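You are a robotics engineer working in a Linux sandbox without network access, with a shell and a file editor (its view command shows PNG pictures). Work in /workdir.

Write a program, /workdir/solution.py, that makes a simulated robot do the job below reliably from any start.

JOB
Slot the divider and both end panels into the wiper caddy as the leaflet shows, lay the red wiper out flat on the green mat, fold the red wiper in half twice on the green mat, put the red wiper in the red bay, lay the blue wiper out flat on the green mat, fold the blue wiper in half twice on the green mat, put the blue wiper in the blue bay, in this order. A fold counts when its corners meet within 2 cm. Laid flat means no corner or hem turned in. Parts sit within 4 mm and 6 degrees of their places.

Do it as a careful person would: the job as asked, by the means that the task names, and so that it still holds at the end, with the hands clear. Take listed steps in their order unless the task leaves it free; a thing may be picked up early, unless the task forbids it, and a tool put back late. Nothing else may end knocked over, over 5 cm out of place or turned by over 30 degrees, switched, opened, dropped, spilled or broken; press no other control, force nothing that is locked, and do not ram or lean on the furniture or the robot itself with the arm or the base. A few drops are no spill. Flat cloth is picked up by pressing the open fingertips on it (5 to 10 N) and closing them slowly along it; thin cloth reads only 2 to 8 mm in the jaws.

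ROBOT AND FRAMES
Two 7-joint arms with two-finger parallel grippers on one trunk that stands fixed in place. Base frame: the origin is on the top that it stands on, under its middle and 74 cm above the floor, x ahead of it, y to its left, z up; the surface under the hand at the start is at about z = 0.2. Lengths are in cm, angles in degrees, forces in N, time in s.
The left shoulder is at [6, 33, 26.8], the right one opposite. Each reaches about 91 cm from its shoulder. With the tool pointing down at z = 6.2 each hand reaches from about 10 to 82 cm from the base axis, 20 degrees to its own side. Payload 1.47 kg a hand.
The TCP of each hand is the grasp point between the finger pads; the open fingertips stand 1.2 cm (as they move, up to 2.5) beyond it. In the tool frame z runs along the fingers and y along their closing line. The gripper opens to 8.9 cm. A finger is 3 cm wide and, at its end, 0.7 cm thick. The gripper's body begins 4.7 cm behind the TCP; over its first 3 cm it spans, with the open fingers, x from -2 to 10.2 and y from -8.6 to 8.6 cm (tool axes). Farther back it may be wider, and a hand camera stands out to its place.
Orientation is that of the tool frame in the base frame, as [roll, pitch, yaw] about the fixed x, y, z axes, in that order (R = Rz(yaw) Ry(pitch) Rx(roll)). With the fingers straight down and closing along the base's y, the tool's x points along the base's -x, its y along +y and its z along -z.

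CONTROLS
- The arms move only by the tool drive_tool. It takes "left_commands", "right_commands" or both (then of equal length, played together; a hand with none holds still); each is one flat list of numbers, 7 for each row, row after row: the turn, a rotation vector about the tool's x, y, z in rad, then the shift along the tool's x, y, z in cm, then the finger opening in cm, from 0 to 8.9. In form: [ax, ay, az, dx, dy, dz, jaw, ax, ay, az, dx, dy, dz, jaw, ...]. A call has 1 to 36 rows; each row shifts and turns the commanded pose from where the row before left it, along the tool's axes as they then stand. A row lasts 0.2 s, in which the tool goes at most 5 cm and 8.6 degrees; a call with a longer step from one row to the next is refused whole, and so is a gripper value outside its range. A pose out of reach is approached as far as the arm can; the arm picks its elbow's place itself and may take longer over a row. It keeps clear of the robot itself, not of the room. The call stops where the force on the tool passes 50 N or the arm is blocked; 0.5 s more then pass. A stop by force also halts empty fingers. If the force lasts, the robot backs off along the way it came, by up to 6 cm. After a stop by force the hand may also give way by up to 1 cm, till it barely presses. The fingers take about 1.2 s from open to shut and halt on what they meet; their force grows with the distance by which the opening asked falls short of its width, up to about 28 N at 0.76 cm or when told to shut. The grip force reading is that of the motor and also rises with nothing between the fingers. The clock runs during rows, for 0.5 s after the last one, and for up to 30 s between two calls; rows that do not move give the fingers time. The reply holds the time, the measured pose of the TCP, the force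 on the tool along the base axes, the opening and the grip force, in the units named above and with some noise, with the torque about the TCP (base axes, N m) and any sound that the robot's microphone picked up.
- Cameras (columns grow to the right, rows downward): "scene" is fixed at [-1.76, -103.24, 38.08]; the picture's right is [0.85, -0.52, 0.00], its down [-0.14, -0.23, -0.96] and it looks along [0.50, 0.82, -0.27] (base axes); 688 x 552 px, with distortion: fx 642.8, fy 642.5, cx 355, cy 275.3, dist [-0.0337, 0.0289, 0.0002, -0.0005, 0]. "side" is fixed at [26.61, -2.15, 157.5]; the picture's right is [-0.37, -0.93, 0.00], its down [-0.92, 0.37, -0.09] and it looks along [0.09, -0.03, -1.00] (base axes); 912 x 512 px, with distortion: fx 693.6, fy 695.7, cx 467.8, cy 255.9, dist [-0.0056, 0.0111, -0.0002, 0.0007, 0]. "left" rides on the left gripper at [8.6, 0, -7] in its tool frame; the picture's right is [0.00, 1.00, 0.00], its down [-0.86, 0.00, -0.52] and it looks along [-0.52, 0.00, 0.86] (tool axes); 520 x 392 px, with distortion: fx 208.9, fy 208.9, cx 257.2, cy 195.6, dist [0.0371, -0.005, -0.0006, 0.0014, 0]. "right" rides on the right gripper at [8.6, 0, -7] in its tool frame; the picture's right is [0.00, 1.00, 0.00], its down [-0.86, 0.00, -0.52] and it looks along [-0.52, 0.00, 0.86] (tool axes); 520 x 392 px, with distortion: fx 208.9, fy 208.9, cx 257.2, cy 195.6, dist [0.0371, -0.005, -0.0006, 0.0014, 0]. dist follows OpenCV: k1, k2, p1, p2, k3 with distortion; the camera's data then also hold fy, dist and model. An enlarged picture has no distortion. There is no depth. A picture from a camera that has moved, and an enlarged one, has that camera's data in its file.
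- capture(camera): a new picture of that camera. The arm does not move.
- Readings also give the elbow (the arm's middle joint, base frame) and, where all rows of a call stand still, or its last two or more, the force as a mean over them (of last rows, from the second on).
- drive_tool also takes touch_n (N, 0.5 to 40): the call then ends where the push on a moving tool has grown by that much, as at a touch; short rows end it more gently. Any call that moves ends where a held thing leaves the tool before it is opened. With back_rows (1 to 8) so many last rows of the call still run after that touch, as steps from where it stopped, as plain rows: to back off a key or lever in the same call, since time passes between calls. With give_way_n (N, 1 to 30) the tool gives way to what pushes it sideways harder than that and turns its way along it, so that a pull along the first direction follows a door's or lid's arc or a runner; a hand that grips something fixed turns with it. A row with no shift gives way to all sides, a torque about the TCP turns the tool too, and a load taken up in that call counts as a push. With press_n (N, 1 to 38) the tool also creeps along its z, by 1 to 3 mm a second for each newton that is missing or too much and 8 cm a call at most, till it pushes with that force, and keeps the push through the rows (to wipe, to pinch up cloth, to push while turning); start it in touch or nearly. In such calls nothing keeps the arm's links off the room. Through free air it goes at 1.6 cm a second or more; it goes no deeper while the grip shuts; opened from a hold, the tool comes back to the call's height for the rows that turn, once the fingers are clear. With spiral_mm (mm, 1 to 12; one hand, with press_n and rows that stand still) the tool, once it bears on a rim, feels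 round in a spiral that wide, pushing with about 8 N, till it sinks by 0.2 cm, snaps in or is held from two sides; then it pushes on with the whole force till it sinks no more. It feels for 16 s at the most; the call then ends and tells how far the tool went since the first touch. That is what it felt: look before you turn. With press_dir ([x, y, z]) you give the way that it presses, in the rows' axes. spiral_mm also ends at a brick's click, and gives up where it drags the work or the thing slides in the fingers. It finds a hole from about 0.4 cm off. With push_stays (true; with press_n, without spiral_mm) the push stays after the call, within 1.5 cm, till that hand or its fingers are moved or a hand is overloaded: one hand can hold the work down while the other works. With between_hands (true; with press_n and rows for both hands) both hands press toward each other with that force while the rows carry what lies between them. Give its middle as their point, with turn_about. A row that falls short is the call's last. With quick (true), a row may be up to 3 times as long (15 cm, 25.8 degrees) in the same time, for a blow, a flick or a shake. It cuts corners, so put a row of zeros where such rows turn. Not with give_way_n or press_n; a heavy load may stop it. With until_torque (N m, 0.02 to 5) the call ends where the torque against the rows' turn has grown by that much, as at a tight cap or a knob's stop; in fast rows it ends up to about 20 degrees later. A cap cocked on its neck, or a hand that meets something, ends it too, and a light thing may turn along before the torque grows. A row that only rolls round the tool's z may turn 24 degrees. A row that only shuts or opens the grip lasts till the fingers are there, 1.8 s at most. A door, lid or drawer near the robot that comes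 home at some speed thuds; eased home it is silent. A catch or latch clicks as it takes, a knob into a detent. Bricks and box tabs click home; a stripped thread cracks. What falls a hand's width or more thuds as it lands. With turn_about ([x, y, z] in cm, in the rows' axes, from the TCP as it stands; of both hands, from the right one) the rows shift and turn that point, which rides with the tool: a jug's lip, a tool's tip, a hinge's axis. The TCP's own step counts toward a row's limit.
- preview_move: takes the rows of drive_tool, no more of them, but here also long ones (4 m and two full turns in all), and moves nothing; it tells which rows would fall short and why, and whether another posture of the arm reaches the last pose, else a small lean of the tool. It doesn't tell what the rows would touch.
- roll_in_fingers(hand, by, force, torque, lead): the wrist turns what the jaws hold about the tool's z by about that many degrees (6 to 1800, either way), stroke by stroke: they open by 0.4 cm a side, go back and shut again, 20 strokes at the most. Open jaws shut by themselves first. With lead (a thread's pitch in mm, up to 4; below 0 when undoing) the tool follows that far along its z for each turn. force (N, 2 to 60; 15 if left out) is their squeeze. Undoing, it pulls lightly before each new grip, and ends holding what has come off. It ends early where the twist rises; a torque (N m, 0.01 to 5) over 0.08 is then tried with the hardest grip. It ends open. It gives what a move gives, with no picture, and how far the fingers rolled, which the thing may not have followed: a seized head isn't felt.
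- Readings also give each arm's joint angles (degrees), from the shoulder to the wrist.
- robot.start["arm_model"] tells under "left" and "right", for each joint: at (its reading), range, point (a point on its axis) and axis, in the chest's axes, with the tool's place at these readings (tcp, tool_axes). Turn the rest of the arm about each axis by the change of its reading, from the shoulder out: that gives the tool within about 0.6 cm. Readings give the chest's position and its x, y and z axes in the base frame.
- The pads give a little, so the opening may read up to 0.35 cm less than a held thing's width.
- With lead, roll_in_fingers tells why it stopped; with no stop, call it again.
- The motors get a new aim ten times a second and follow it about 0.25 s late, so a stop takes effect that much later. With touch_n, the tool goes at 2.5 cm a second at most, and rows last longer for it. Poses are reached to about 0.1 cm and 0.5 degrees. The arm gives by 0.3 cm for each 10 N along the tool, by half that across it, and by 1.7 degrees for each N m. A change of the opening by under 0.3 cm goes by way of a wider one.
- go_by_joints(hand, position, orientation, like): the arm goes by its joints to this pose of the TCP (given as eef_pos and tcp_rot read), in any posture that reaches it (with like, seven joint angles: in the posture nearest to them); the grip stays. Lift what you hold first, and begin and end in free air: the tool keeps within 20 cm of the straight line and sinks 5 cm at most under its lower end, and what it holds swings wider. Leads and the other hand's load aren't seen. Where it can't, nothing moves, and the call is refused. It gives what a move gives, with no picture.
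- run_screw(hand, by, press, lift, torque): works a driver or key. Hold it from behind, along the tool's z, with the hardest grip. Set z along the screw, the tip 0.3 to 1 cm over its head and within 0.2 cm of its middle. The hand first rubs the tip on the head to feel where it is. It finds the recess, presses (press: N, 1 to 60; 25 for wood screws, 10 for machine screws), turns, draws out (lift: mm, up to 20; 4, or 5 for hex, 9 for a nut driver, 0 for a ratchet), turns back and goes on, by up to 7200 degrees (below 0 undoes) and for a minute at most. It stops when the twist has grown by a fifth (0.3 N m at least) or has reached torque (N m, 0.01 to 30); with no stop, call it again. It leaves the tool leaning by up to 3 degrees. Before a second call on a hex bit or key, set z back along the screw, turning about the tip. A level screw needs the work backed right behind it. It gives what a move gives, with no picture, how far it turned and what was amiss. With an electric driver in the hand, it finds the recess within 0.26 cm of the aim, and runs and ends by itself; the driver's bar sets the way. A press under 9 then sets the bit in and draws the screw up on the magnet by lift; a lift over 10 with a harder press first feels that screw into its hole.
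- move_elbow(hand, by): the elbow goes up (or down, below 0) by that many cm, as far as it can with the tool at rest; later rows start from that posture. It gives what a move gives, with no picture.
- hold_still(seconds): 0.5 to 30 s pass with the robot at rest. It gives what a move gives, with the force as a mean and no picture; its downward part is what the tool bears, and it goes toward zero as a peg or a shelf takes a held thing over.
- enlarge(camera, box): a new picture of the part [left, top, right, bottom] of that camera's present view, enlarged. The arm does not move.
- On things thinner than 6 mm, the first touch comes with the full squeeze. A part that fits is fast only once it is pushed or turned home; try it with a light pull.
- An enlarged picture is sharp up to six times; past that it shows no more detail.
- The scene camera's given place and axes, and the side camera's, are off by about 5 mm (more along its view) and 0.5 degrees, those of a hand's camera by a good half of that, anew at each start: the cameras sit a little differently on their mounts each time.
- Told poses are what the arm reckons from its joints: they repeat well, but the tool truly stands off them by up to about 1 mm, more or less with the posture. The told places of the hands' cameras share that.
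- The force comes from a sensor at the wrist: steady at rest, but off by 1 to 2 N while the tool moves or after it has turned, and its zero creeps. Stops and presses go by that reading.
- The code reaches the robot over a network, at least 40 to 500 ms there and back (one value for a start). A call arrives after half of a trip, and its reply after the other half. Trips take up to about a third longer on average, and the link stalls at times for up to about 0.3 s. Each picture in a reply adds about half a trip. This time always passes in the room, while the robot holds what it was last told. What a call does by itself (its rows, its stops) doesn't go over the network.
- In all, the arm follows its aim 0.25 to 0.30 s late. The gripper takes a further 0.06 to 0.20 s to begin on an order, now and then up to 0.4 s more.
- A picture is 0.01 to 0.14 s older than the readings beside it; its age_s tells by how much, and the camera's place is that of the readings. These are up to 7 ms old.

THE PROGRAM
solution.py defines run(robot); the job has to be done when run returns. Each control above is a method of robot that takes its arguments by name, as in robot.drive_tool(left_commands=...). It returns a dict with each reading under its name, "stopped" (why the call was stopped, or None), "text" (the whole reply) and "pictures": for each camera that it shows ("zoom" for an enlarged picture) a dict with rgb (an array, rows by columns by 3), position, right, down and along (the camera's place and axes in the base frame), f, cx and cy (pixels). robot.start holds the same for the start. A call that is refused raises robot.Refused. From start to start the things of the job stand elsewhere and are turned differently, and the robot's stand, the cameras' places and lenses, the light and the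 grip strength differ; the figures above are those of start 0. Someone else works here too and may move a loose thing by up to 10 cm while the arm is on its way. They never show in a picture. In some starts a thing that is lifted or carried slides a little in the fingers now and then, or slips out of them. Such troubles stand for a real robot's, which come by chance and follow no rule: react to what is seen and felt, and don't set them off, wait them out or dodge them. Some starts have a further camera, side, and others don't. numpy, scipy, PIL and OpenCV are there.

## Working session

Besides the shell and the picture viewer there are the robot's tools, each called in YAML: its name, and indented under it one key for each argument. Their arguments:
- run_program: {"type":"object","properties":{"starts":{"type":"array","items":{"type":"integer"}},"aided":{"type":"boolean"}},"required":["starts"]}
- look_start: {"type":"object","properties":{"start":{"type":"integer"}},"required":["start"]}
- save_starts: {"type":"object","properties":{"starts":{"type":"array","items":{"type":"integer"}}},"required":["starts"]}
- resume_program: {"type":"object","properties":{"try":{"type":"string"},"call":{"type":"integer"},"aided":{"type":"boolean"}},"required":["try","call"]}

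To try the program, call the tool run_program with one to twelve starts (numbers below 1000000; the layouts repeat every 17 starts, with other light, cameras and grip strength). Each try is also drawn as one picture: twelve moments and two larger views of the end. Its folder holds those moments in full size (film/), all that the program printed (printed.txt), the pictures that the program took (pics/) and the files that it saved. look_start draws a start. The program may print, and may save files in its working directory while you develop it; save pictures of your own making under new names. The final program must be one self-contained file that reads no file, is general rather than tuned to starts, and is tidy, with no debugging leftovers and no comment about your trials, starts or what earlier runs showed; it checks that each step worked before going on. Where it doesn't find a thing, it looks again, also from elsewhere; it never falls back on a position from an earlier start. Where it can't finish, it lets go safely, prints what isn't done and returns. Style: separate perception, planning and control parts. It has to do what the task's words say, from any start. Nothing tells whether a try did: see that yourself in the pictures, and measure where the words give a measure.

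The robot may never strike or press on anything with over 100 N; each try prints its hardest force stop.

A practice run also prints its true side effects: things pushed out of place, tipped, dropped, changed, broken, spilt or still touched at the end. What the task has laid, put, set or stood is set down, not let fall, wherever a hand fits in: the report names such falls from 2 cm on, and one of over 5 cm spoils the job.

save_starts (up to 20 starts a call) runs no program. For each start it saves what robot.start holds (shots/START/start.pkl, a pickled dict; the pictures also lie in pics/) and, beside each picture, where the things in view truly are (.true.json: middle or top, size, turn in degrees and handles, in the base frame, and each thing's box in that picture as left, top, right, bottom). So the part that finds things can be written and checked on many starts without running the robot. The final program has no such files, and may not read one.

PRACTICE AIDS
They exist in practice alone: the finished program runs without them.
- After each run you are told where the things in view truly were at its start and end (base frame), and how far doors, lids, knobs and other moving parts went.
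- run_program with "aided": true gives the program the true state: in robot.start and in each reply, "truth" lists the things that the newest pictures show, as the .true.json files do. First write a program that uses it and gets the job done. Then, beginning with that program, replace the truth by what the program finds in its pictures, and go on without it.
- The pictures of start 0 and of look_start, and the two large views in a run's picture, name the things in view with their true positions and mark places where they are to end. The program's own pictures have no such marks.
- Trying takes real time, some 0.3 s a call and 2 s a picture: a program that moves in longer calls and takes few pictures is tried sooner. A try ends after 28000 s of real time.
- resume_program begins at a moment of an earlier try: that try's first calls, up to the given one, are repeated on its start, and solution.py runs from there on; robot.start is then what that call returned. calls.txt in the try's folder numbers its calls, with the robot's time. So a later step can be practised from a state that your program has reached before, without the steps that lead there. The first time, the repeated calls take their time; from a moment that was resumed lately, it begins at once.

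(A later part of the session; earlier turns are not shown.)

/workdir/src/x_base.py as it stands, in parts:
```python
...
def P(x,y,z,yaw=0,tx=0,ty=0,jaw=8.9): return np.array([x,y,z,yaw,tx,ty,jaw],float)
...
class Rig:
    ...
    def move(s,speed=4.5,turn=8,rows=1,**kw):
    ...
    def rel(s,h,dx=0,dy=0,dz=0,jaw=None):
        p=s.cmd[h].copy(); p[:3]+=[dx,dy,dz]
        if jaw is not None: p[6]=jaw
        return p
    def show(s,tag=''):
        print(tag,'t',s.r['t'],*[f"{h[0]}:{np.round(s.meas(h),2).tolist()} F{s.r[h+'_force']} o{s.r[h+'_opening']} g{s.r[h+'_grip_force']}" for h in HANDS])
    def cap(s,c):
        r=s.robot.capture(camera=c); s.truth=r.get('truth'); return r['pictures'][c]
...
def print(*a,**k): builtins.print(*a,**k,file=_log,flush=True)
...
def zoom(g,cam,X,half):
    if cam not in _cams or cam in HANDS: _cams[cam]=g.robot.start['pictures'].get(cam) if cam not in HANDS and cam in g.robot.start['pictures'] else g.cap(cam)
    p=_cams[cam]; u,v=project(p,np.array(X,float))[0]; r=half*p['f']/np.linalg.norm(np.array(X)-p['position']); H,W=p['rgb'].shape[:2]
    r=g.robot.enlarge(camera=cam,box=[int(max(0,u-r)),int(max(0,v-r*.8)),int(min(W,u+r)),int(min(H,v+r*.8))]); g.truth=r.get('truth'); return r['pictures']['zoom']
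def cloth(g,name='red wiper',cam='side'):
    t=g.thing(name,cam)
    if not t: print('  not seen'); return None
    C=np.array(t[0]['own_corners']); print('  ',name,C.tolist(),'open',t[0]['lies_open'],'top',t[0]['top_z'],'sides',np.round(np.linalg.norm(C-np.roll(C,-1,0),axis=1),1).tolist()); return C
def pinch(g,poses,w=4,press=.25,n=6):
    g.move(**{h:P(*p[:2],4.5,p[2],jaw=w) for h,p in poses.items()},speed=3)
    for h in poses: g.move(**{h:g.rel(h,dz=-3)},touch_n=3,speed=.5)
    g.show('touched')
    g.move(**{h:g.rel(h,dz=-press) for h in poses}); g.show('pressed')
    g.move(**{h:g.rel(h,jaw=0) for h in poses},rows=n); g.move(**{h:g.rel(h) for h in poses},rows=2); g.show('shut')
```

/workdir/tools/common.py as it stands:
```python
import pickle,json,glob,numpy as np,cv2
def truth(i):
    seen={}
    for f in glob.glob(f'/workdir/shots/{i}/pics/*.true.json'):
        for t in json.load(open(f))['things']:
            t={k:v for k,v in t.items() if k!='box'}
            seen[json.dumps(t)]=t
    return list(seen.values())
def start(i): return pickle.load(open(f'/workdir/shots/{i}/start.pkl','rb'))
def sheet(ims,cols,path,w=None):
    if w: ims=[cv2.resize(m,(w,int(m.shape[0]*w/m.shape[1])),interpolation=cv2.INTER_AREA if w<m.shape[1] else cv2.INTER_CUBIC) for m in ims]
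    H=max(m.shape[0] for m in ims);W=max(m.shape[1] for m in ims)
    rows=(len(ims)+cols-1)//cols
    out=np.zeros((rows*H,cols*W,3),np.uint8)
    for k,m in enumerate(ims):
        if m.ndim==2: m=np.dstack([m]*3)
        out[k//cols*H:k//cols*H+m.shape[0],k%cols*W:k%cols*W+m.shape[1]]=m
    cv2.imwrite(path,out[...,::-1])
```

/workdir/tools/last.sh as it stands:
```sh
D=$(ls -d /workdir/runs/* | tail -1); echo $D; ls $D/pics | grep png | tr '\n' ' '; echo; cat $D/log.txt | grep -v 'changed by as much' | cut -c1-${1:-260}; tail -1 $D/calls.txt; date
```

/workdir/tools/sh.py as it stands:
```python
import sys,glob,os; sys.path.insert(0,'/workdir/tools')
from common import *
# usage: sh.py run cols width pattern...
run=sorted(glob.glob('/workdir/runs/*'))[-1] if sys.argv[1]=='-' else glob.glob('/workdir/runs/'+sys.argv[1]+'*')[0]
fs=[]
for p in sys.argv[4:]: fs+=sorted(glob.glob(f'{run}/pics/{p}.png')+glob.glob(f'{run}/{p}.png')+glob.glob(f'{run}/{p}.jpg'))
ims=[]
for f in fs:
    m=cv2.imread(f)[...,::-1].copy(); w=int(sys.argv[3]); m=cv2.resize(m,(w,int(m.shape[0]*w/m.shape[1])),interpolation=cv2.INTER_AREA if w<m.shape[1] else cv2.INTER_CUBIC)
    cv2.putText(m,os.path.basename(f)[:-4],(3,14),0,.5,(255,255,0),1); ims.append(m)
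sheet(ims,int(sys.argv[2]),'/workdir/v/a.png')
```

run_program:
  starts: [1,3,6,7,12,15]
  aided: true

```text
start 1: the program ran to its end; ended at 41 s after 23 calls; force stops 0; side effects: none; picture: runs/007_start1/film.png
truly, at the start (base frame, cm): caddy end panel middle [24.4, 17.2, 4.5], turned -65.0 degrees; caddy divider middle [33.5, 17.5, 2.7], turned -90.0 degrees; caddy end panel middle [39.8, 21.9, 4.5], turned -101.0 degrees; red wiper middle [26.6, 66.8, 1.5], its own corners [[33.6, 58.0, 0.1], [30.1, 69.7, 0.1], [23.1, 75.2, 0.1], [26.1, 56.8, 0.1]], 31% lying open; green mat top [47.2, 16.0, 0.2], turned 90.0 degrees; red bay top [32.6, -6.0, 0.6], turned 90.0 degrees; blue wiper middle [57.4, 59.4, 1.3], its own corners [[60.5, 51.7, 0.1], [59.1, 59.2, 0.1], [51.5, 72.2, 0.1], [64.9, 64.2, 0.3]], 29% lying open; blue bay top [50.4, -6.0, 0.6], turned 90.0 degrees; wiper caddy middle [41.5, -6.0, 3.0], turned -90.0 degrees; wiper caddy leaflet middle [61.2, 27.1, 13.5], turned -86.0 degrees; red hose plug middle [32.2, -23.6, 0.8], turned 0.0 degrees; red hose plug middle [24.2, -23.6, 0.8], turned 0.0 degrees; blue hose plug middle [36.2, -29.1, 0.8], turned 0.0 degrees
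truly, at the end (base frame, cm): caddy end panel middle [24.4, 17.2, 4.5], turned -65.0 degrees; caddy divider middle [33.5, 17.5, 2.7], turned -90.0 degrees; caddy end panel middle [39.8, 21.9, 4.5], turned -101.0 degrees; red wiper middle [26.6, 66.8, 1.5], its own corners [[33.6, 58.0, 0.1], [30.1, 69.7, 0.1], [23.1, 75.2, 0.1], [26.1, 56.8, 0.1]], 31% lying open; green mat top [47.2, 16.0, 0.2], turned 90.0 degrees; red bay top [32.6, -6.0, 0.6], turned 90.0 degrees; blue wiper middle [57.4, 59.4, 1.3], its own corners [[60.5, 51.7, 0.1], [59.1, 59.2, 0.1], [51.5, 72.2, 0.1], [64.9, 64.2, 0.3]], 29% lying open; blue bay top [50.4, -6.0, 0.6], turned 90.0 degrees; wiper caddy leaflet middle [61.2, 27.1, 13.5], turned -86.0 degrees; wiper caddy middle [41.5, -6.0, 3.0], turned -90.0 degrees

start 3: the program ran to its end; ended at 26 s after 22 calls; force stops 0; side effects: none; picture: runs/007_start3/film.png
truly, at the start (base frame, cm): caddy end panel middle [14.8, -17.3, 4.3], turned -69.0 degrees; caddy divider middle [32.6, -12.7, 2.7], turned -108.0 degrees; caddy end panel middle [46.4, -9.1, 4.5], turned -79.0 degrees; red wiper middle [24.8, 32.2, 1.8], its own corners [[31.3, 23.4, 0.1], [29.3, 35.7, 0.1], [24.4, 39.7, 0.5], [21.5, 26.3, 0.1]], 22% lying open; green mat top [47.3, -14.0, 0.2], turned 90.0 degrees; red bay top [32.6, -36.0, 0.6], turned 90.0 degrees; blue wiper middle [49.8, 26.6, 2.3], its own corners [[55.6, 20.0, 0.1], [50.6, 27.8, 0.1], [39.9, 36.8, 0.4], [52.4, 22.9, 4.0]], 19% lying open; blue bay top [50.4, -36.0, 0.6], turned 90.0 degrees; wiper caddy leaflet middle [63.1, -2.0, 13.5], turned -89.0 degrees; wiper caddy middle [41.5, -36.0, 3.0], turned -90.0 degrees
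truly, at the end (base frame, cm): caddy end panel middle [14.8, -17.3, 4.3], turned -69.0 degrees; caddy divider middle [32.6, -12.7, 2.7], turned -108.0 degrees; caddy end panel middle [46.4, -9.1, 4.5], turned -79.0 degrees; red wiper middle [24.8, 32.2, 1.8], its own corners [[31.3, 23.4, 0.1], [29.3, 35.7, 0.1], [24.4, 39.7, 0.5], [21.5, 26.3, 0.1]], 22% lying open; green mat top [47.3, -14.0, 0.2], turned 90.0 degrees; red bay top [32.6, -36.0, 0.6], turned 90.0 degrees; blue wiper middle [49.8, 26.6, 2.3], its own corners [[55.6, 20.0, 0.1], [50.6, 27.8, 0.1], [39.9, 36.8, 0.4], [52.4, 22.9, 4.0]], 19% lying open; blue bay top [50.4, -36.0, 0.6], turned 90.0 degrees; wiper caddy leaflet middle [63.1, -2.0, 13.5], turned -89.0 degrees; wiper caddy middle [41.5, -36.0, 3.0], turned -90.0 degrees

start 6: the program ran to its end; ended at 35 s after 23 calls; force stops 0; side effects: none; picture: runs/007_start6/film.png
truly, at the start (base frame, cm): caddy end panel middle [9.3, 13.3, 4.4], turned 1.0 degrees; caddy divider middle [26.6, 11.4, 2.7], turned -62.0 degrees; caddy end panel middle [39.5, 19.4, 4.5], turned -97.0 degrees; red wiper middle [19.0, 59.4, 1.9], its own corners [[20.7, 49.0, 0.1], [24.4, 58.6, 0.1], [22.7, 67.1, 0.5], [15.8, 51.3, 0.4]], 21% lying open; green mat top [42.3, 11.0, 0.2], turned 90.0 degrees; red bay top [27.6, -11.0, 0.6], turned 90.0 degrees; blue wiper middle [46.6, 60.1, 1.7], its own corners [[51.1, 51.1, 0.1], [48.9, 59.4, 0.1], [42.0, 73.2, 0.1], [52.5, 61.0, 0.1]], 24% lying open; blue bay top [45.4, -11.0, 0.6], turned 90.0 degrees; wiper caddy leaflet middle [57.0, 21.9, 13.5], turned -87.0 degrees; wiper caddy middle [36.5, -11.0, 3.0], turned -90.0 degrees
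truly, at the end (base frame, cm): caddy end panel middle [9.3, 13.3, 4.4], turned 1.0 degrees; caddy divider middle [26.6, 11.4, 2.7], turned -62.0 degrees; caddy end panel middle [39.5, 19.4, 4.5], turned -97.0 degrees; red wiper middle [19.0, 59.4, 1.9], its own corners [[20.7, 49.0, 0.1], [24.4, 58.6, 0.1], [22.7, 67.1, 0.5], [15.8, 51.3, 0.4]], 21% lying open; green mat top [42.3, 11.0, 0.2], turned 90.0 degrees; red bay top [27.6, -11.0, 0.6], turned 90.0 degrees; blue wiper middle [46.6, 60.1, 1.7], its own corners [[51.1, 51.1, 0.1], [48.9, 59.4, 0.1], [42.0, 73.2, 0.1], [52.5, 61.0, 0.1]], 24% lying open; wiper caddy leaflet middle [57.0, 21.9, 13.5], turned -87.0 degrees; wiper caddy middle [36.5, -11.0, 3.0], turned -90.0 degrees

start 7: the program ran to its end; ended at 35 s after 23 calls; force stops 0; side effects: none; picture: runs/007_start7/film.png
truly, at the start (base frame, cm): caddy end panel middle [21.6, -24.5, 4.5], turned -87.0 degrees; caddy divider middle [27.4, -26.2, 2.7], turned -86.0 degrees; caddy end panel middle [38.3, -22.3, 4.5], turned -103.0 degrees; red wiper middle [19.4, 16.5, 1.8], its own corners [[25.9, 7.4, 0.1], [23.4, 17.1, 0.2], [16.8, 25.7, 0.1], [17.6, 7.4, 0.9]], 25% lying open; green mat top [42.3, -29.0, 0.2], turned 90.0 degrees; red bay top [27.6, -51.0, 0.6], turned 90.0 degrees; blue wiper middle [47.9, 16.2, 1.6], its own corners [[55.1, 9.0, 0.1], [49.9, 16.0, 0.1], [42.8, 28.9, 0.1], [40.2, 9.3, 0.1]], 30% lying open; blue bay top [45.4, -51.0, 0.6], turned 90.0 degrees; wiper caddy leaflet middle [58.4, -18.0, 13.5], turned -90.0 degrees; wiper caddy middle [36.5, -51.0, 3.0], turned -90.0 degrees; red hose plug middle [27.2, -68.6, 0.8], turned 0.0 degrees; blue hose plug middle [31.2, -74.1, 0.8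], turned 0.0 degrees
truly, at the end (base frame, cm): caddy end panel middle [21.6, -24.5, 4.5], turned -87.0 degrees; caddy divider middle [27.4, -26.2, 2.7], turned -86.0 degrees; caddy end panel middle [38.3, -22.3, 4.5], turned -103.0 degrees; red wiper middle [19.4, 16.5, 1.8], its own corners [[25.9, 7.4, 0.1], [23.4, 17.1, 0.2], [16.8, 25.7, 0.1], [17.6, 7.4, 0.9]], 25% lying open; green mat top [42.3, -29.0, 0.2], turned 90.0 degrees; red bay top [27.6, -51.0, 0.6], turned 90.0 degrees; blue wiper middle [47.9, 16.2, 1.6], its own corners [[55.1, 9.0, 0.1], [49.9, 16.0, 0.1], [42.8, 28.9, 0.1], [40.2, 9.3, 0.1]], 30% lying open; blue bay top [45.4, -51.0, 0.6], turned 90.0 degrees; wiper caddy leaflet middle [58.4, -18.0, 13.5], turned -90.0 degrees; wiper caddy middle [36.5, -51.0, 3.0], turned -90.0 degrees

start 12: the program ran to its end; ended at 26 s after 22 calls; force stops 0; side effects: none; picture: runs/007_start12/film.png
truly, at the start (base frame, cm): caddy end panel middle [30.2, 3.1, 4.5], turned 78.0 degrees; caddy divider middle [10.2, -6.7, 2.5], turned 75.0 degrees; caddy end panel middle [42.8, 2.0, 4.5], turned -108.0 degrees; red wiper middle [27.8, 40.0, 2.0], its own corners [[32.9, 30.8, 0.1], [32.4, 41.0, 0.1], [27.8, 48.3, 0.1], [28.5, 31.5, 1.0]], 19% lying open; green mat top [47.3, -4.0, 0.2], turned 90.0 degrees; red bay top [32.6, -26.0, 0.6], turned 90.0 degrees; blue wiper middle [55.4, 47.7, 1.6], its own corners [[62.7, 41.0, 0.1], [55.3, 46.1, 0.1], [50.8, 57.8, 0.1], [58.5, 55.6, 0.1]], 26% lying open; blue bay top [50.4, -26.0, 0.6], turned 90.0 degrees; wiper caddy leaflet middle [62.8, 7.1, 13.5], turned -87.0 degrees; wiper caddy middle [41.5, -26.0, 3.0], turned -90.0 degrees
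truly, at the end (base frame, cm): caddy end panel middle [30.2, 3.1, 4.5], turned 78.0 degrees; caddy divider middle [10.2, -6.7, 2.5], turned 75.0 degrees; caddy end panel middle [42.8, 2.0, 4.5], turned -108.0 degrees; red wiper middle [27.8, 40.0, 2.0], its own corners [[32.9, 30.8, 0.1], [32.4, 41.0, 0.1], [27.8, 48.3, 0.1], [28.5, 31.5, 1.0]], 19% lying open; green mat top [47.3, -4.0, 0.2], turned 90.0 degrees; red bay top [32.6, -26.0, 0.6], turned 90.0 degrees; blue wiper middle [55.4, 47.7, 1.6], its own corners [[62.7, 41.0, 0.1], [55.3, 46.1, 0.1], [50.8, 57.8, 0.1], [58.5, 55.6, 0.1]], 26% lying open; blue bay top [50.4, -26.0, 0.6], turned 90.0 degrees; wiper caddy leaflet middle [62.8, 7.1, 13.5], turned -87.0 degrees; wiper caddy middle [41.5, -26.0, 3.0], turned -90.0 degrees

start 15: the program ran to its end; ended at 28 s after 22 calls; force stops 0; side effects: none; picture: runs/007_start15/film.png
truly, at the start (base frame, cm): caddy end panel middle [21.7, -16.8, 4.5], turned -168.0 degrees; caddy divider middle [24.9, -3.0, 2.7], turned 51.0 degrees; caddy end panel middle [42.9, -10.2, 4.5], turned 36.0 degrees; red wiper middle [30.6, 40.6, 2.0], its own corners [[35.1, 30.8, 0.1], [32.9, 40.9, 0.1], [32.0, 49.7, 0.1], [28.4, 32.5, 0.6]], 20% lying open; green mat top [47.3, -9.0, 0.2], turned 90.0 degrees; red bay top [32.6, -31.0, 0.6], turned 90.0 degrees; blue wiper middle [50.4, 33.9, 1.8], its own corners [[58.5, 27.3, 0.1], [52.8, 33.8, 0.1], [40.0, 42.8, 0.1], [56.3, 40.3, 0.6]], 28% lying open; blue bay top [50.4, -31.0, 0.6], turned 90.0 degrees; wiper caddy leaflet middle [63.0, 3.0, 13.5], turned -90.0 degrees; wiper caddy middle [41.5, -31.0, 3.0], turned -90.0 degrees
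truly, at the end (base frame, cm): caddy end panel middle [21.7, -16.8, 4.5], turned -168.0 degrees; caddy divider middle [24.9, -3.0, 2.7], turned 51.0 degrees; caddy end panel middle [42.9, -10.2, 4.5], turned 36.0 degrees; red wiper middle [30.6, 40.6, 2.0], its own corners [[35.1, 30.8, 0.1], [32.9, 40.9, 0.1], [32.0, 49.7, 0.1], [28.4, 32.5, 0.6]], 20% lying open; green mat top [47.3, -9.0, 0.2], turned 90.0 degrees; red bay top [32.6, -31.0, 0.6], turned 90.0 degrees; blue wiper middle [50.4, 33.9, 1.8], its own corners [[58.5, 27.3, 0.1], [52.8, 33.8, 0.1], [40.0, 42.8, 0.1], [56.3, 40.3, 0.6]], 28% lying open; blue bay top [50.4, -31.0, 0.6], turned 90.0 degrees; wiper caddy leaflet middle [63.0, 3.0, 13.5], turned -90.0 degrees; wiper caddy middle [41.5, -31.0, 3.0], turned -90.0 degrees
```

```bash
cd /workdir; for d in $(ls -d runs/* | tail -6); do echo $d $(stat -c %y $d/film.png $d/solution.py| cut -c12-19); cat $d/log.txt | cut -c1-220; done
```

```text
runs/007_start1 00:00:00 06:33:51
runs/007_start12 00:00:00 06:33:48
runs/007_start15 00:00:00 06:33:55
runs/007_start3 00:00:00 06:33:50
runs/007_start6 00:00:00 06:33:50
runs/007_start7 00:00:00 06:33:56
```

```bash
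cd /workdir; python3 -c "
import sys; sys.path.insert(0,'tools')
from common import *
ims=[]
for s in (3,6):
    D=pickle.load(open(f'runs/007_start{s}/data.pkl','rb')); ims+=[D[i]['pic']['rgb'] for i in (0,1,2,4,6,7,8,9)]
sheet(ims,4,'v/a.png',w=470)
"
```

```text
(no output)
```

View /workdir/v/a.png

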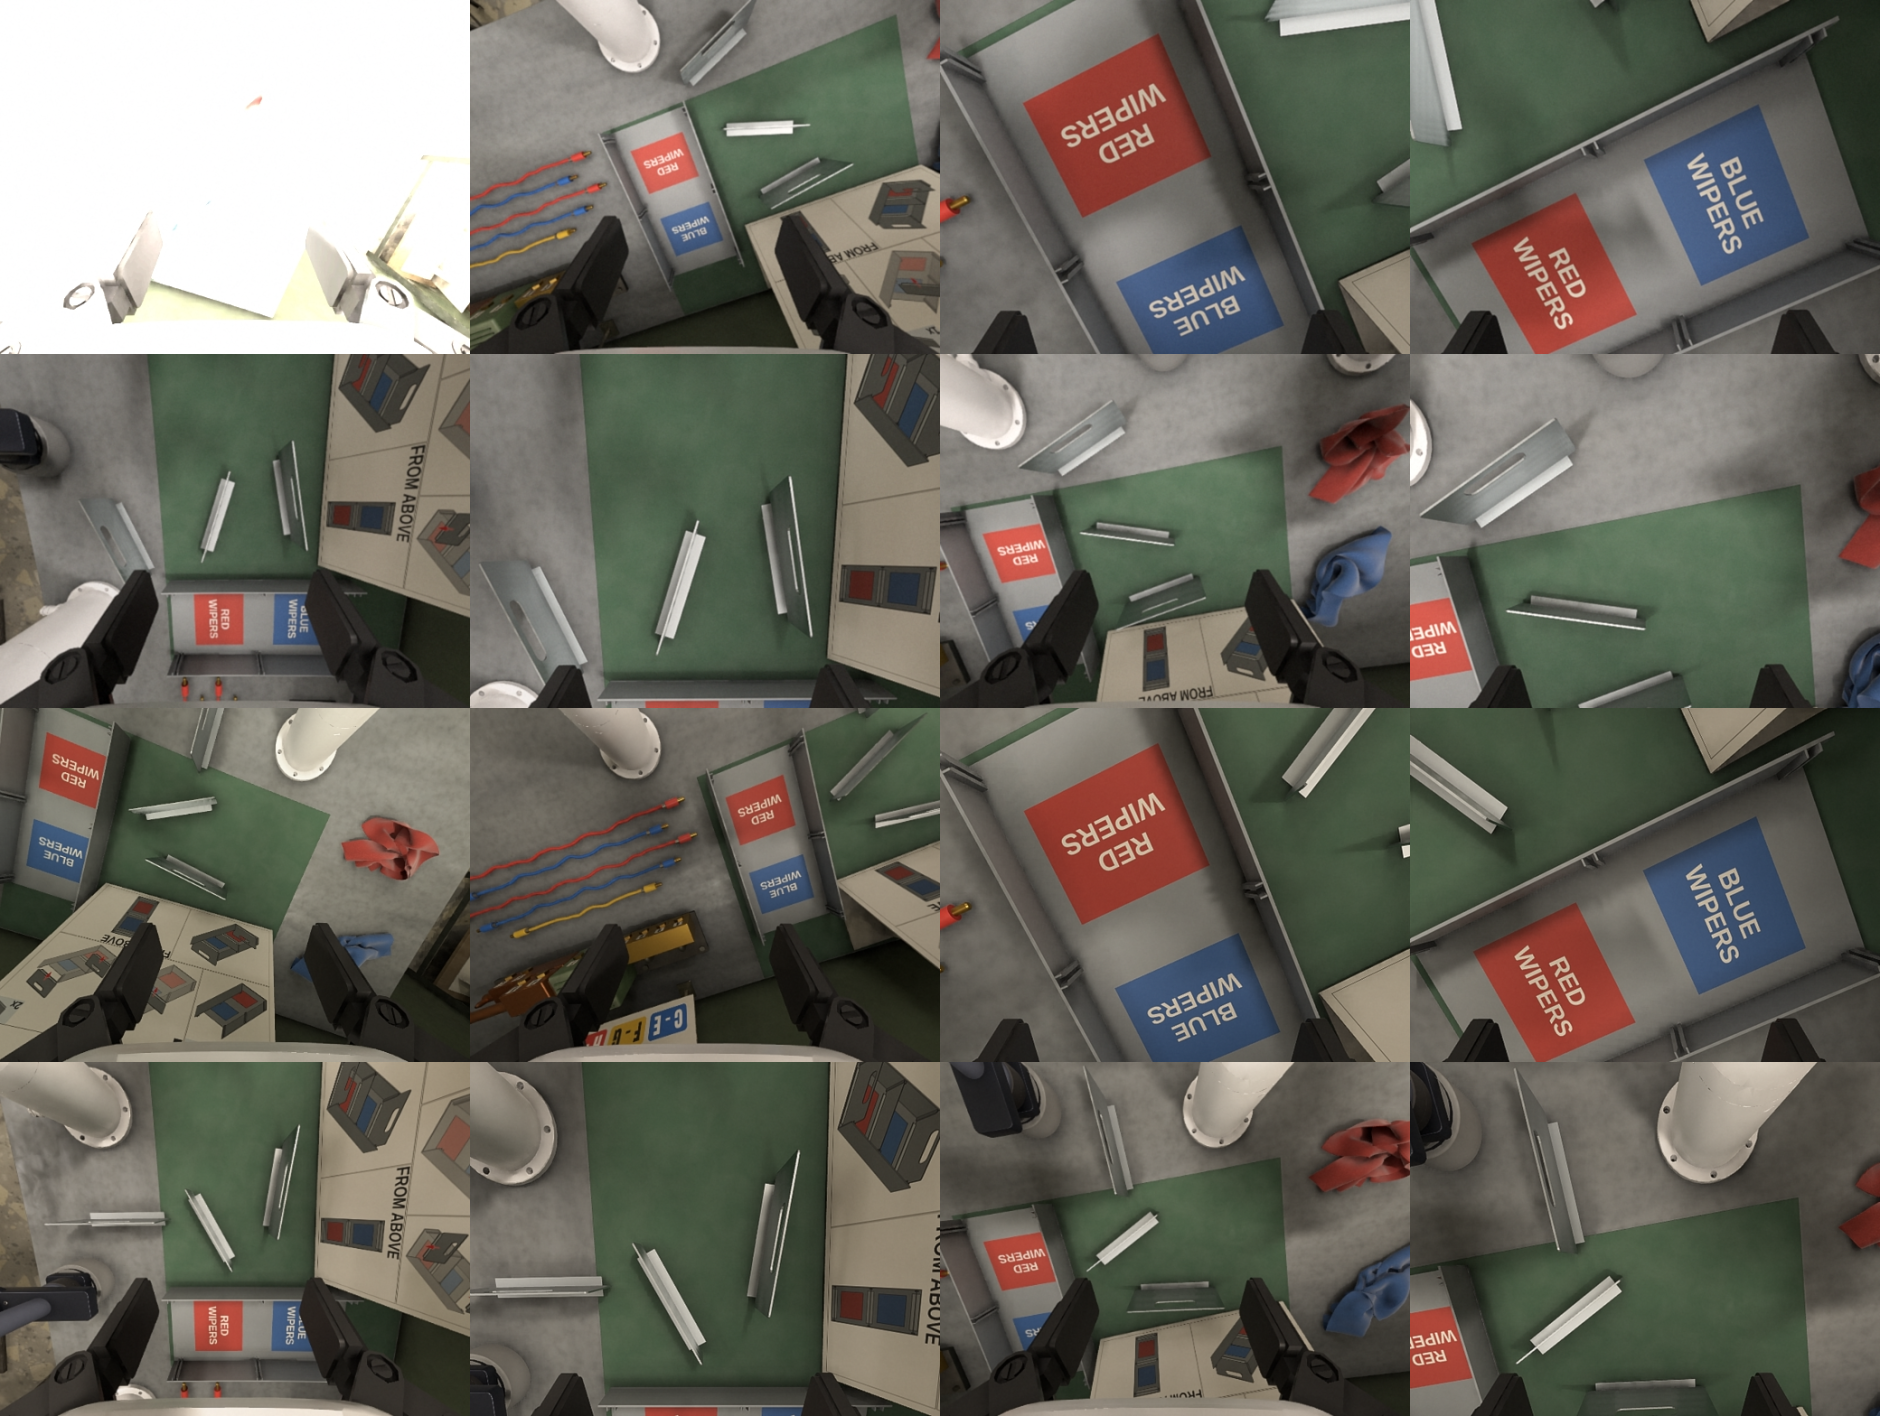

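```bash
cd /workdir; python3 -c "
import sys; sys.path.insert(0,'tools')
from common import *
for d in sorted(glob.glob('runs/007*')):
    D=pickle.load(open(d+'/data.pkl','rb')); print(d,[int(x['pic']['rgb'].mean()) for x in D])
print([[int(p['rgb'].mean()) for p in start(i)['pictures'].values()] for i in range(17)])
"
python3 - <<'E'
import re
s=open('/workdir/src/x_base.py').read()
s=s[:s.index('def pinch')]+'''def pinch(g,poses,w=4,press=.25,n=3,z0=4.2):
    g.move(**{h:P(*p[:2],z0,p[2],jaw=w) for h,p in poses.items()},speed=3)
    for h in poses: g.move(**{h:g.rel(h,dz=-3)},touch_n=3,speed=.5)
    g.move(**{h:g.rel(h,dz=-press) for h in poses}); g.show('pressed')
    g.move(**{h:g.rel(h,jaw=0) for h in poses},rows=n); g.show('shut')
'''
open('/workdir/src/x_base.py','w').write(s)
E
cat > exp/e6.py <<'E'
def run(robot):
    g=Rig(robot); C=cloth(g)
    A,B=C[0][:2],C[3][:2]; u=(A-B)/np.linalg.norm(A-B); n=np.array([-u[1],u[0]]); ang=np.degrees(np.arctan2(u[1],u[0]))
    print(ang,n)
    a=A-2.5*u+.5*n; b=B+2.0*u+.5*n
    g.move(left=P(*a,15,ang+180,jaw=3.5)); g.move(right=P(*b,15,ang-360,jaw=3.5))
    pinch(g,{'left':(*a,ang+180),'right':(*b,ang-360)},w=3.5)
    zoom(g,'scene',[*b,2],7)
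    g.move(left=g.rel('left',dz=5),right=g.rel('right',dz=5),speed=2); g.show('lift'); zoom(g,'scene',[*b,6],7); g.cap('left'); g.cap('right')
    d=np.linalg.norm(a-b)/2
    g.move(left=P(46,-3+d,31,270,jaw=0),right=P(46,-3-d,31,-270,jaw=0),speed=2.5); g.show('up'); cloth(g,cam='scene'); zoom(g,'scene',[46,-3,18],22)
    g.move(left=g.rel('left',dy=2),right=g.rel('right',dy=-2),speed=.3,touch_n=3); g.show('stretch'); cloth(g,cam='scene')
    d=(g.cmd['left'][1]-g.cmd['right'][1])/2-.2
    path=[(47,27),(42,21),(28,6),(24.5,3.2)]
    g.move(left=[P(x,-3+d,z,270,jaw=0) for x,z in path],right=[P(x,-3-d,z,-270,jaw=0) for x,z in path],speed=2); g.show('laid'); cloth(g); zoom(g,'scene',[30,-3,2],20)
    g.move(left=g.rel('left',jaw=3.5),right=g.rel('right',jaw=3.5)); g.move(left=g.rel('left',dz=10),right=g.rel('right',dz=10)); cloth(g); zoom(g,'scene',[30,-3,2],20)
E
cat src/x_base.py exp/e6.py > solution.py
```

```text
runs/007_start1 [111, 91, 89, 102, 85, 93, 95, 100, 100, 95]
runs/007_start12 [81, 104, 94, 81, 84, 100, 102, 113, 85, 101]
runs/007_start15 [105, 93, 87, 102, 75, 82, 86, 96, 89, 91]
runs/007_start3 [249, 101, 93, 251, 86, 101, 90, 95, 99, 109]
runs/007_start6 [93, 73, 86, 81, 77, 88, 95, 84, 81, 84]
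runs/007_start7 [87, 105, 88, 98, 88, 98, 94, 110, 90, 113]
[[100, 97, 91, 81], [109, 82, 92, 107], [101, 83, 85, 98], [106, 85, 249, 103], [82, 90, 76, 95], [107, 120, 97, 93], [97, 77, 74, 94], [105, 79, 81, 96], [112, 93, 92, 104], [95, 74, 85, 74], [106, 99, 87, 101], [107, 92, 108, 117], [97, 95, 80, 100], [90, 90, 93, 95], [95, 85, 85, 108], [93, 82, 98, 110], [84, 89, 62, 97]]
```

resume_program:
  try: "runs/006_start0"
  call: 104
  aided: true

```text
start 0: the program ran to its end; ended at 169 s after 26 calls; force stops 0; side effects: none; picture: runs/008_start0/film.png
truly, at the start (base frame, cm): caddy end panel middle [24.2, -4.3, 4.5], turned -141.0 degrees; caddy divider middle [24.1, -22.2, 2.7], turned 8.0 degrees; caddy end panel middle [41.3, -18.9, 4.5], turned -111.0 degrees; red wiper middle [25.8, 26.7, 1.8], its own corners [[33.6, 17.7, 0.1], [29.2, 27.1, 0.1], [24.3, 36.8, 0.1], [23.5, 18.6, 0.6]], 24% lying open; green mat top [47.3, -19.0, 0.2], turned 90.0 degrees; red bay top [32.6, -41.0, 0.6], turned 90.0 degrees; blue wiper middle [53.6, 26.9, 1.7], its own corners [[60.3, 21.1, 0.1], [55.9, 27.6, 0.1], [44.2, 37.1, 0.1], [54.5, 22.0, 2.5]], 24% lying open; blue bay top [50.4, -41.0, 0.6], turned 90.0 degrees; wiper caddy leaflet middle [61.0, -8.4, 13.5], turned -91.0 degrees; wiper caddy middle [41.5, -41.0, 3.0], turned -90.0 degrees
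truly, at the end (base frame, cm): caddy end panel middle [23.7, -40.9, 4.9], turned -90.0 degrees; caddy divider middle [41.5, -41.0, 3.1], turned 90.0 degrees; caddy end panel middle [59.3, -41.0, 4.9], turned 90.0 degrees; red wiper middle [38.2, 5.8, 1.6], its own corners [[23.5, 13.3, 0.4], [48.9, 8.1, 1.6], [36.6, 1.1, 0.3], [42.0, 12.2, 0.4]], 36% lying open; green mat top [47.3, -19.0, 0.2], turned 90.0 degrees; red bay top [32.6, -41.0, 0.6], turned 90.0 degrees; blue wiper middle [53.6, 26.9, 1.7], its own corners [[60.3, 21.1, 0.1], [55.9, 27.6, 0.1], [44.2, 37.1, 0.1], [54.5, 22.0, 2.5]], 24% lying open; blue bay top [50.4, -41.0, 0.6], turned 90.0 degrees; wiper caddy middle [41.5, -41.0, 3.0], turned -90.0 degrees; wiper caddy leaflet middle [61.8, -8.5, 13.5], turned -88.0 degrees
```

```bash
cd /workdir; bash tools/last.sh;  python3 tools/sh.py - 3 560 '1??_left' '1??_right' '1??_zoom'
```

```text
/workdir/runs/008_start0
126_left.png 127_side.png 138_scene.png 139_zoom.png 141_zoom.png 142_left.png 143_right.png 145_scene.png 146_zoom.png 148_scene.png 150_side.png 151_zoom.png 154_side.png 155_zoom.png 
   red wiper [[37.0, 22.9, 0.1], [40.3, 3.9, 0.3], [24.4, -10.3, 0.3], [45.6, 0.3, 0.3]] open 0.52 top 3.3 sides [19.3, 21.3, 23.7, 24.2]
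110.83337015701453 [-0.9346187  -0.35565136]
pressed t 147.2 l:[37.48, 20.36, 2.6, 290.6, -0.26, 0.12] F[-0.6, 0.3, 4.7] o3.48 g0.4 r:[44.47, 2.02, 2.8, -249.0, -0.02, -0.22] F[-1.4, -1.6, 5.9] o3.51 g1.1
shut t 154.4 l:[37.55, 20.31, 2.61, 290.4, -0.35, 0.08] F[-0.6, -0.6, 6.8] o0.27 g4.4 r:[44.42, 2.08, 2.79, -248.9, 0.01, -0.32] F[-2.2, -1.0, 5.8] o0.0 g22.6
lift t 155.8 l:[37.35, 20.37, 7.31, 290.4, -0.39, 0.18] F[-0.1, -0.1, -0.3] o0.27 g4.0 r:[44.39, 2.02, 7.55, -248.9, -0.08, -0.35] F[0.0, -0.2, -0.5] o0.0 g22.7
up t 159.0 l:[45.89, 6.81, 31.04, 270.1, 0.2, 0.0] F[0.4, 0.3, -0.6] o0.27 g3.9 r:[45.88, -12.78, 30.95, -269.9, 0.0, -0.1] F[-0.2, 0.2, -0.5] o0.0 g22.8
   red wiper [[46.9, 11.1, 29.3], [50.6, 7.0, 3.7], [36.3, 0.3, 0.3], [46.6, 8.3, 11.4]] open 0.15 top 29.9 sides [26.2, 16.2, 17.1, 18.1]
stretch t 161.2 l:[45.88, 8.85, 31.07, 270.1, 0.1, -0.1] F[0.0, -0.1, -0.1] o0.27 g3.9 r:[45.92, -14.89, 30.92, -269.9, -0.1, -0.1] F[0.1, -0.2, 0.1] o0.0 g22.4
   red wiper [[46.9, 13.2, 29.3], [49.0, 9.1, 3.0], [36.5, 0.2, 0.3], [47.2, 11.4, 11.7]] open 0.15 top 29.9 sides [26.7, 15.6, 19.2, 17.7]
laid t 166.1 l:[24.4, 8.66, 3.28, 270.2, 0.1, -0.1] F[0.1, -0.3, 0.2] o0.27 g3.8 r:[24.49, -14.61, 3.18, -269.8, -0.2, -0.1] F[0.3, -0.2, 0.0] o0.0 g22.8
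   red wiper [[23.9, 13.1, 1.7], [49.0, 8.1, 1.5], [36.6, 1.1, 0.3], [42.0, 12.2, 0.4]] open 0.34 top 4.7 sides [25.6, 14.3, 12.3, 18.2]
   red wiper [[23.5, 13.3, 0.4], [48.9, 8.1, 1.6], [36.6, 1.1, 0.3], [42.0, 12.2, 0.4]] open 0.36 top 4.7 sides [26.0, 14.2, 12.3, 18.5]
130 169.2 s enlarge
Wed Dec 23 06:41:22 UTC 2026
```

View /workdir/v/a.png

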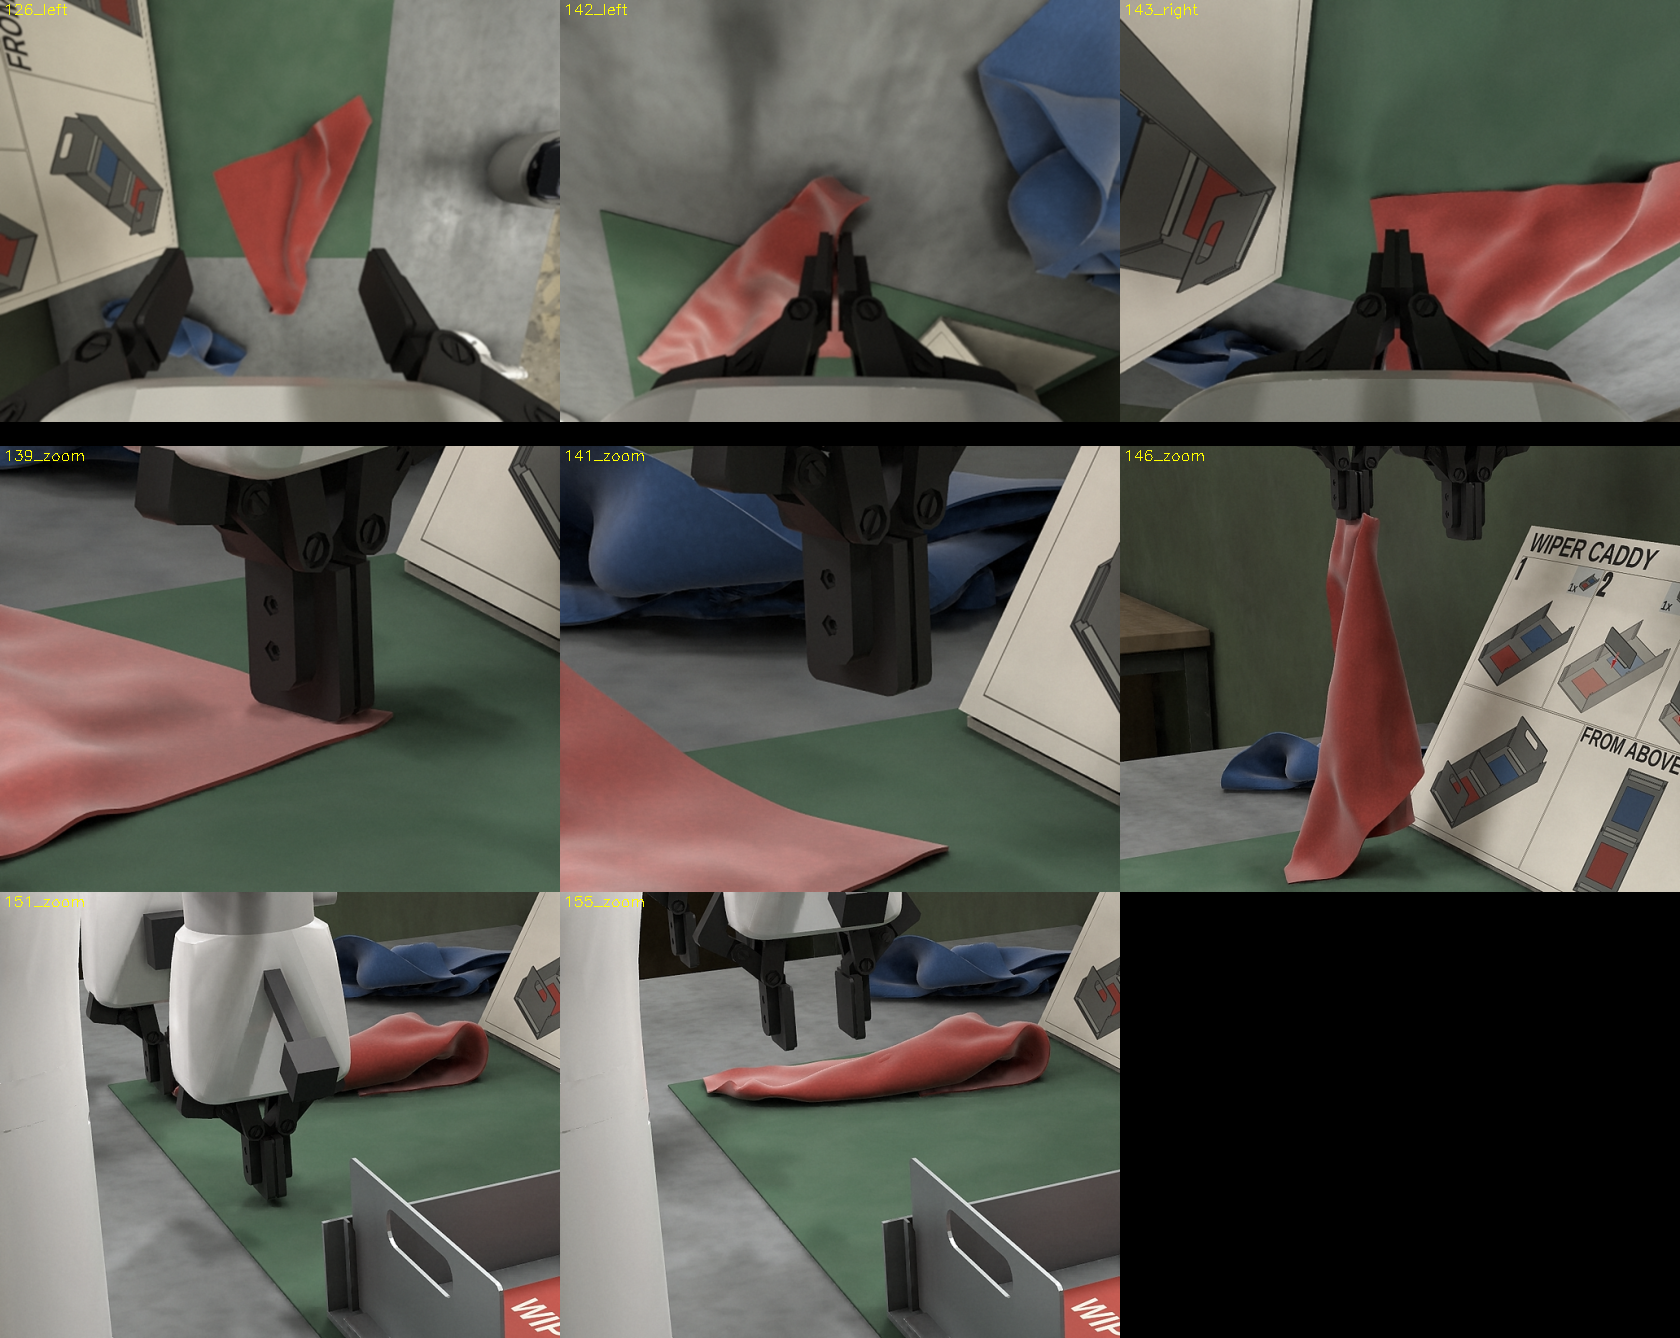

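```bash
cd /workdir; cat > exp/e7.py <<'E'
def run(robot):
    g=Rig(robot); h='right'; g.move(left=P(30,35,30,90))
    # (opening, inset of centre from edge, roll, mode)
    for w,ins,roll,mode in ((4,3,0,'press'),(3,2.4,0,'press'),(3,2.4,0,'fast'),(4,0.5,4,'press'),(4,0.5,0,'press'),(6,0.5,0,'press'),(6,0,3,'fast'),(3,0,6,'press'),(4,1.7,0,'press'),(8.9,1,0,'press')):
        C=cloth(g); A,B=C[0][:2],C[3][:2]; u=(A-B)/np.linalg.norm(A-B); n=np.array([-u[1],u[0]]); ang=np.degrees(np.arctan2(u[1],u[0]))
        b=B+2.2*u+ins*n; yaw=ang-360; t=-u*roll
        print('TRIAL',w,ins,roll,mode)
        if g.cmd[h][2]>20: g.move(right=P(*b,15,yaw,jaw=w))
        g.move(right=P(*b,3.6,yaw,*t,jaw=w),rows=4)
        g.move(right=g.rel(h,dz=-3),touch_n=3,speed=.5); t0=g.r['t']
        k=int(w/.4) if mode=='press' else 1
        g.move(right=g.rel(h),rows=2,press_n=7); g.show(' pressed')
        g.move(right=g.rel(h,jaw=0,dz=-.01),rows=k,press_n=7); g.show(' shut')
        zoom(g,'scene',[*b,2],5)
        g.move(right=g.rel(h,dz=3),speed=1.5); g.show(' lift'); zoom(g,'scene',[*b,3],5)
        g.move(right=g.rel(h,dz=-2.7),speed=1.5); g.move(right=g.rel(h,jaw=w)); g.move(right=g.rel(h,dz=4,dy=-6))
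E
cat src/x_base.py exp/e7.py > solution.py
```

```text
(no output)
```

resume_program:
  try: "runs/006_start0"
  call: 104
  aided: true

```text
start 0: the program ran to its end; ended at 299 s after 113 calls; force stops 0; side effects: none; picture: runs/009_start0/film.png
truly, at the start (base frame, cm): caddy end panel middle [24.2, -4.3, 4.5], turned -141.0 degrees; caddy divider middle [24.1, -22.2, 2.7], turned 8.0 degrees; caddy end panel middle [41.3, -18.9, 4.5], turned -111.0 degrees; red wiper middle [25.8, 26.7, 1.8], its own corners [[33.6, 17.7, 0.1], [29.2, 27.1, 0.1], [24.3, 36.8, 0.1], [23.5, 18.6, 0.6]], 24% lying open; green mat top [47.3, -19.0, 0.2], turned 90.0 degrees; red bay top [32.6, -41.0, 0.6], turned 90.0 degrees; blue wiper middle [53.6, 26.9, 1.7], its own corners [[60.3, 21.1, 0.1], [55.9, 27.6, 0.1], [44.2, 37.1, 0.1], [54.5, 22.0, 2.5]], 24% lying open; blue bay top [50.4, -41.0, 0.6], turned 90.0 degrees; wiper caddy leaflet middle [61.0, -8.4, 13.5], turned -91.0 degrees; wiper caddy middle [41.5, -41.0, 3.0], turned -90.0 degrees
truly, at the end (base frame, cm): caddy end panel middle [23.7, -40.9, 4.9], turned -90.0 degrees; caddy divider middle [41.5, -41.0, 3.1], turned 90.0 degrees; caddy end panel middle [59.3, -41.0, 4.9], turned 90.0 degrees; red wiper middle [38.1, 3.8, 1.0], its own corners [[45.9, 20.6, 0.1], [40.1, 3.9, 1.2], [30.6, -11.6, 0.3], [48.7, -5.4, 0.3]], 62% lying open; green mat top [47.3, -19.0, 0.2], turned 90.0 degrees; red bay top [32.6, -41.0, 0.6], turned 90.0 degrees; blue wiper middle [53.6, 26.9, 1.7], its own corners [[60.3, 21.1, 0.1], [55.9, 27.6, 0.1], [44.2, 37.1, 0.1], [54.5, 22.0, 2.5]], 24% lying open; blue bay top [50.4, -41.0, 0.6], turned 90.0 degrees; wiper caddy leaflet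 middle [62.8, -8.2, 13.5], turned -90.0 degrees; wiper caddy middle [41.5, -41.0, 3.0], turned -90.0 degrees
```

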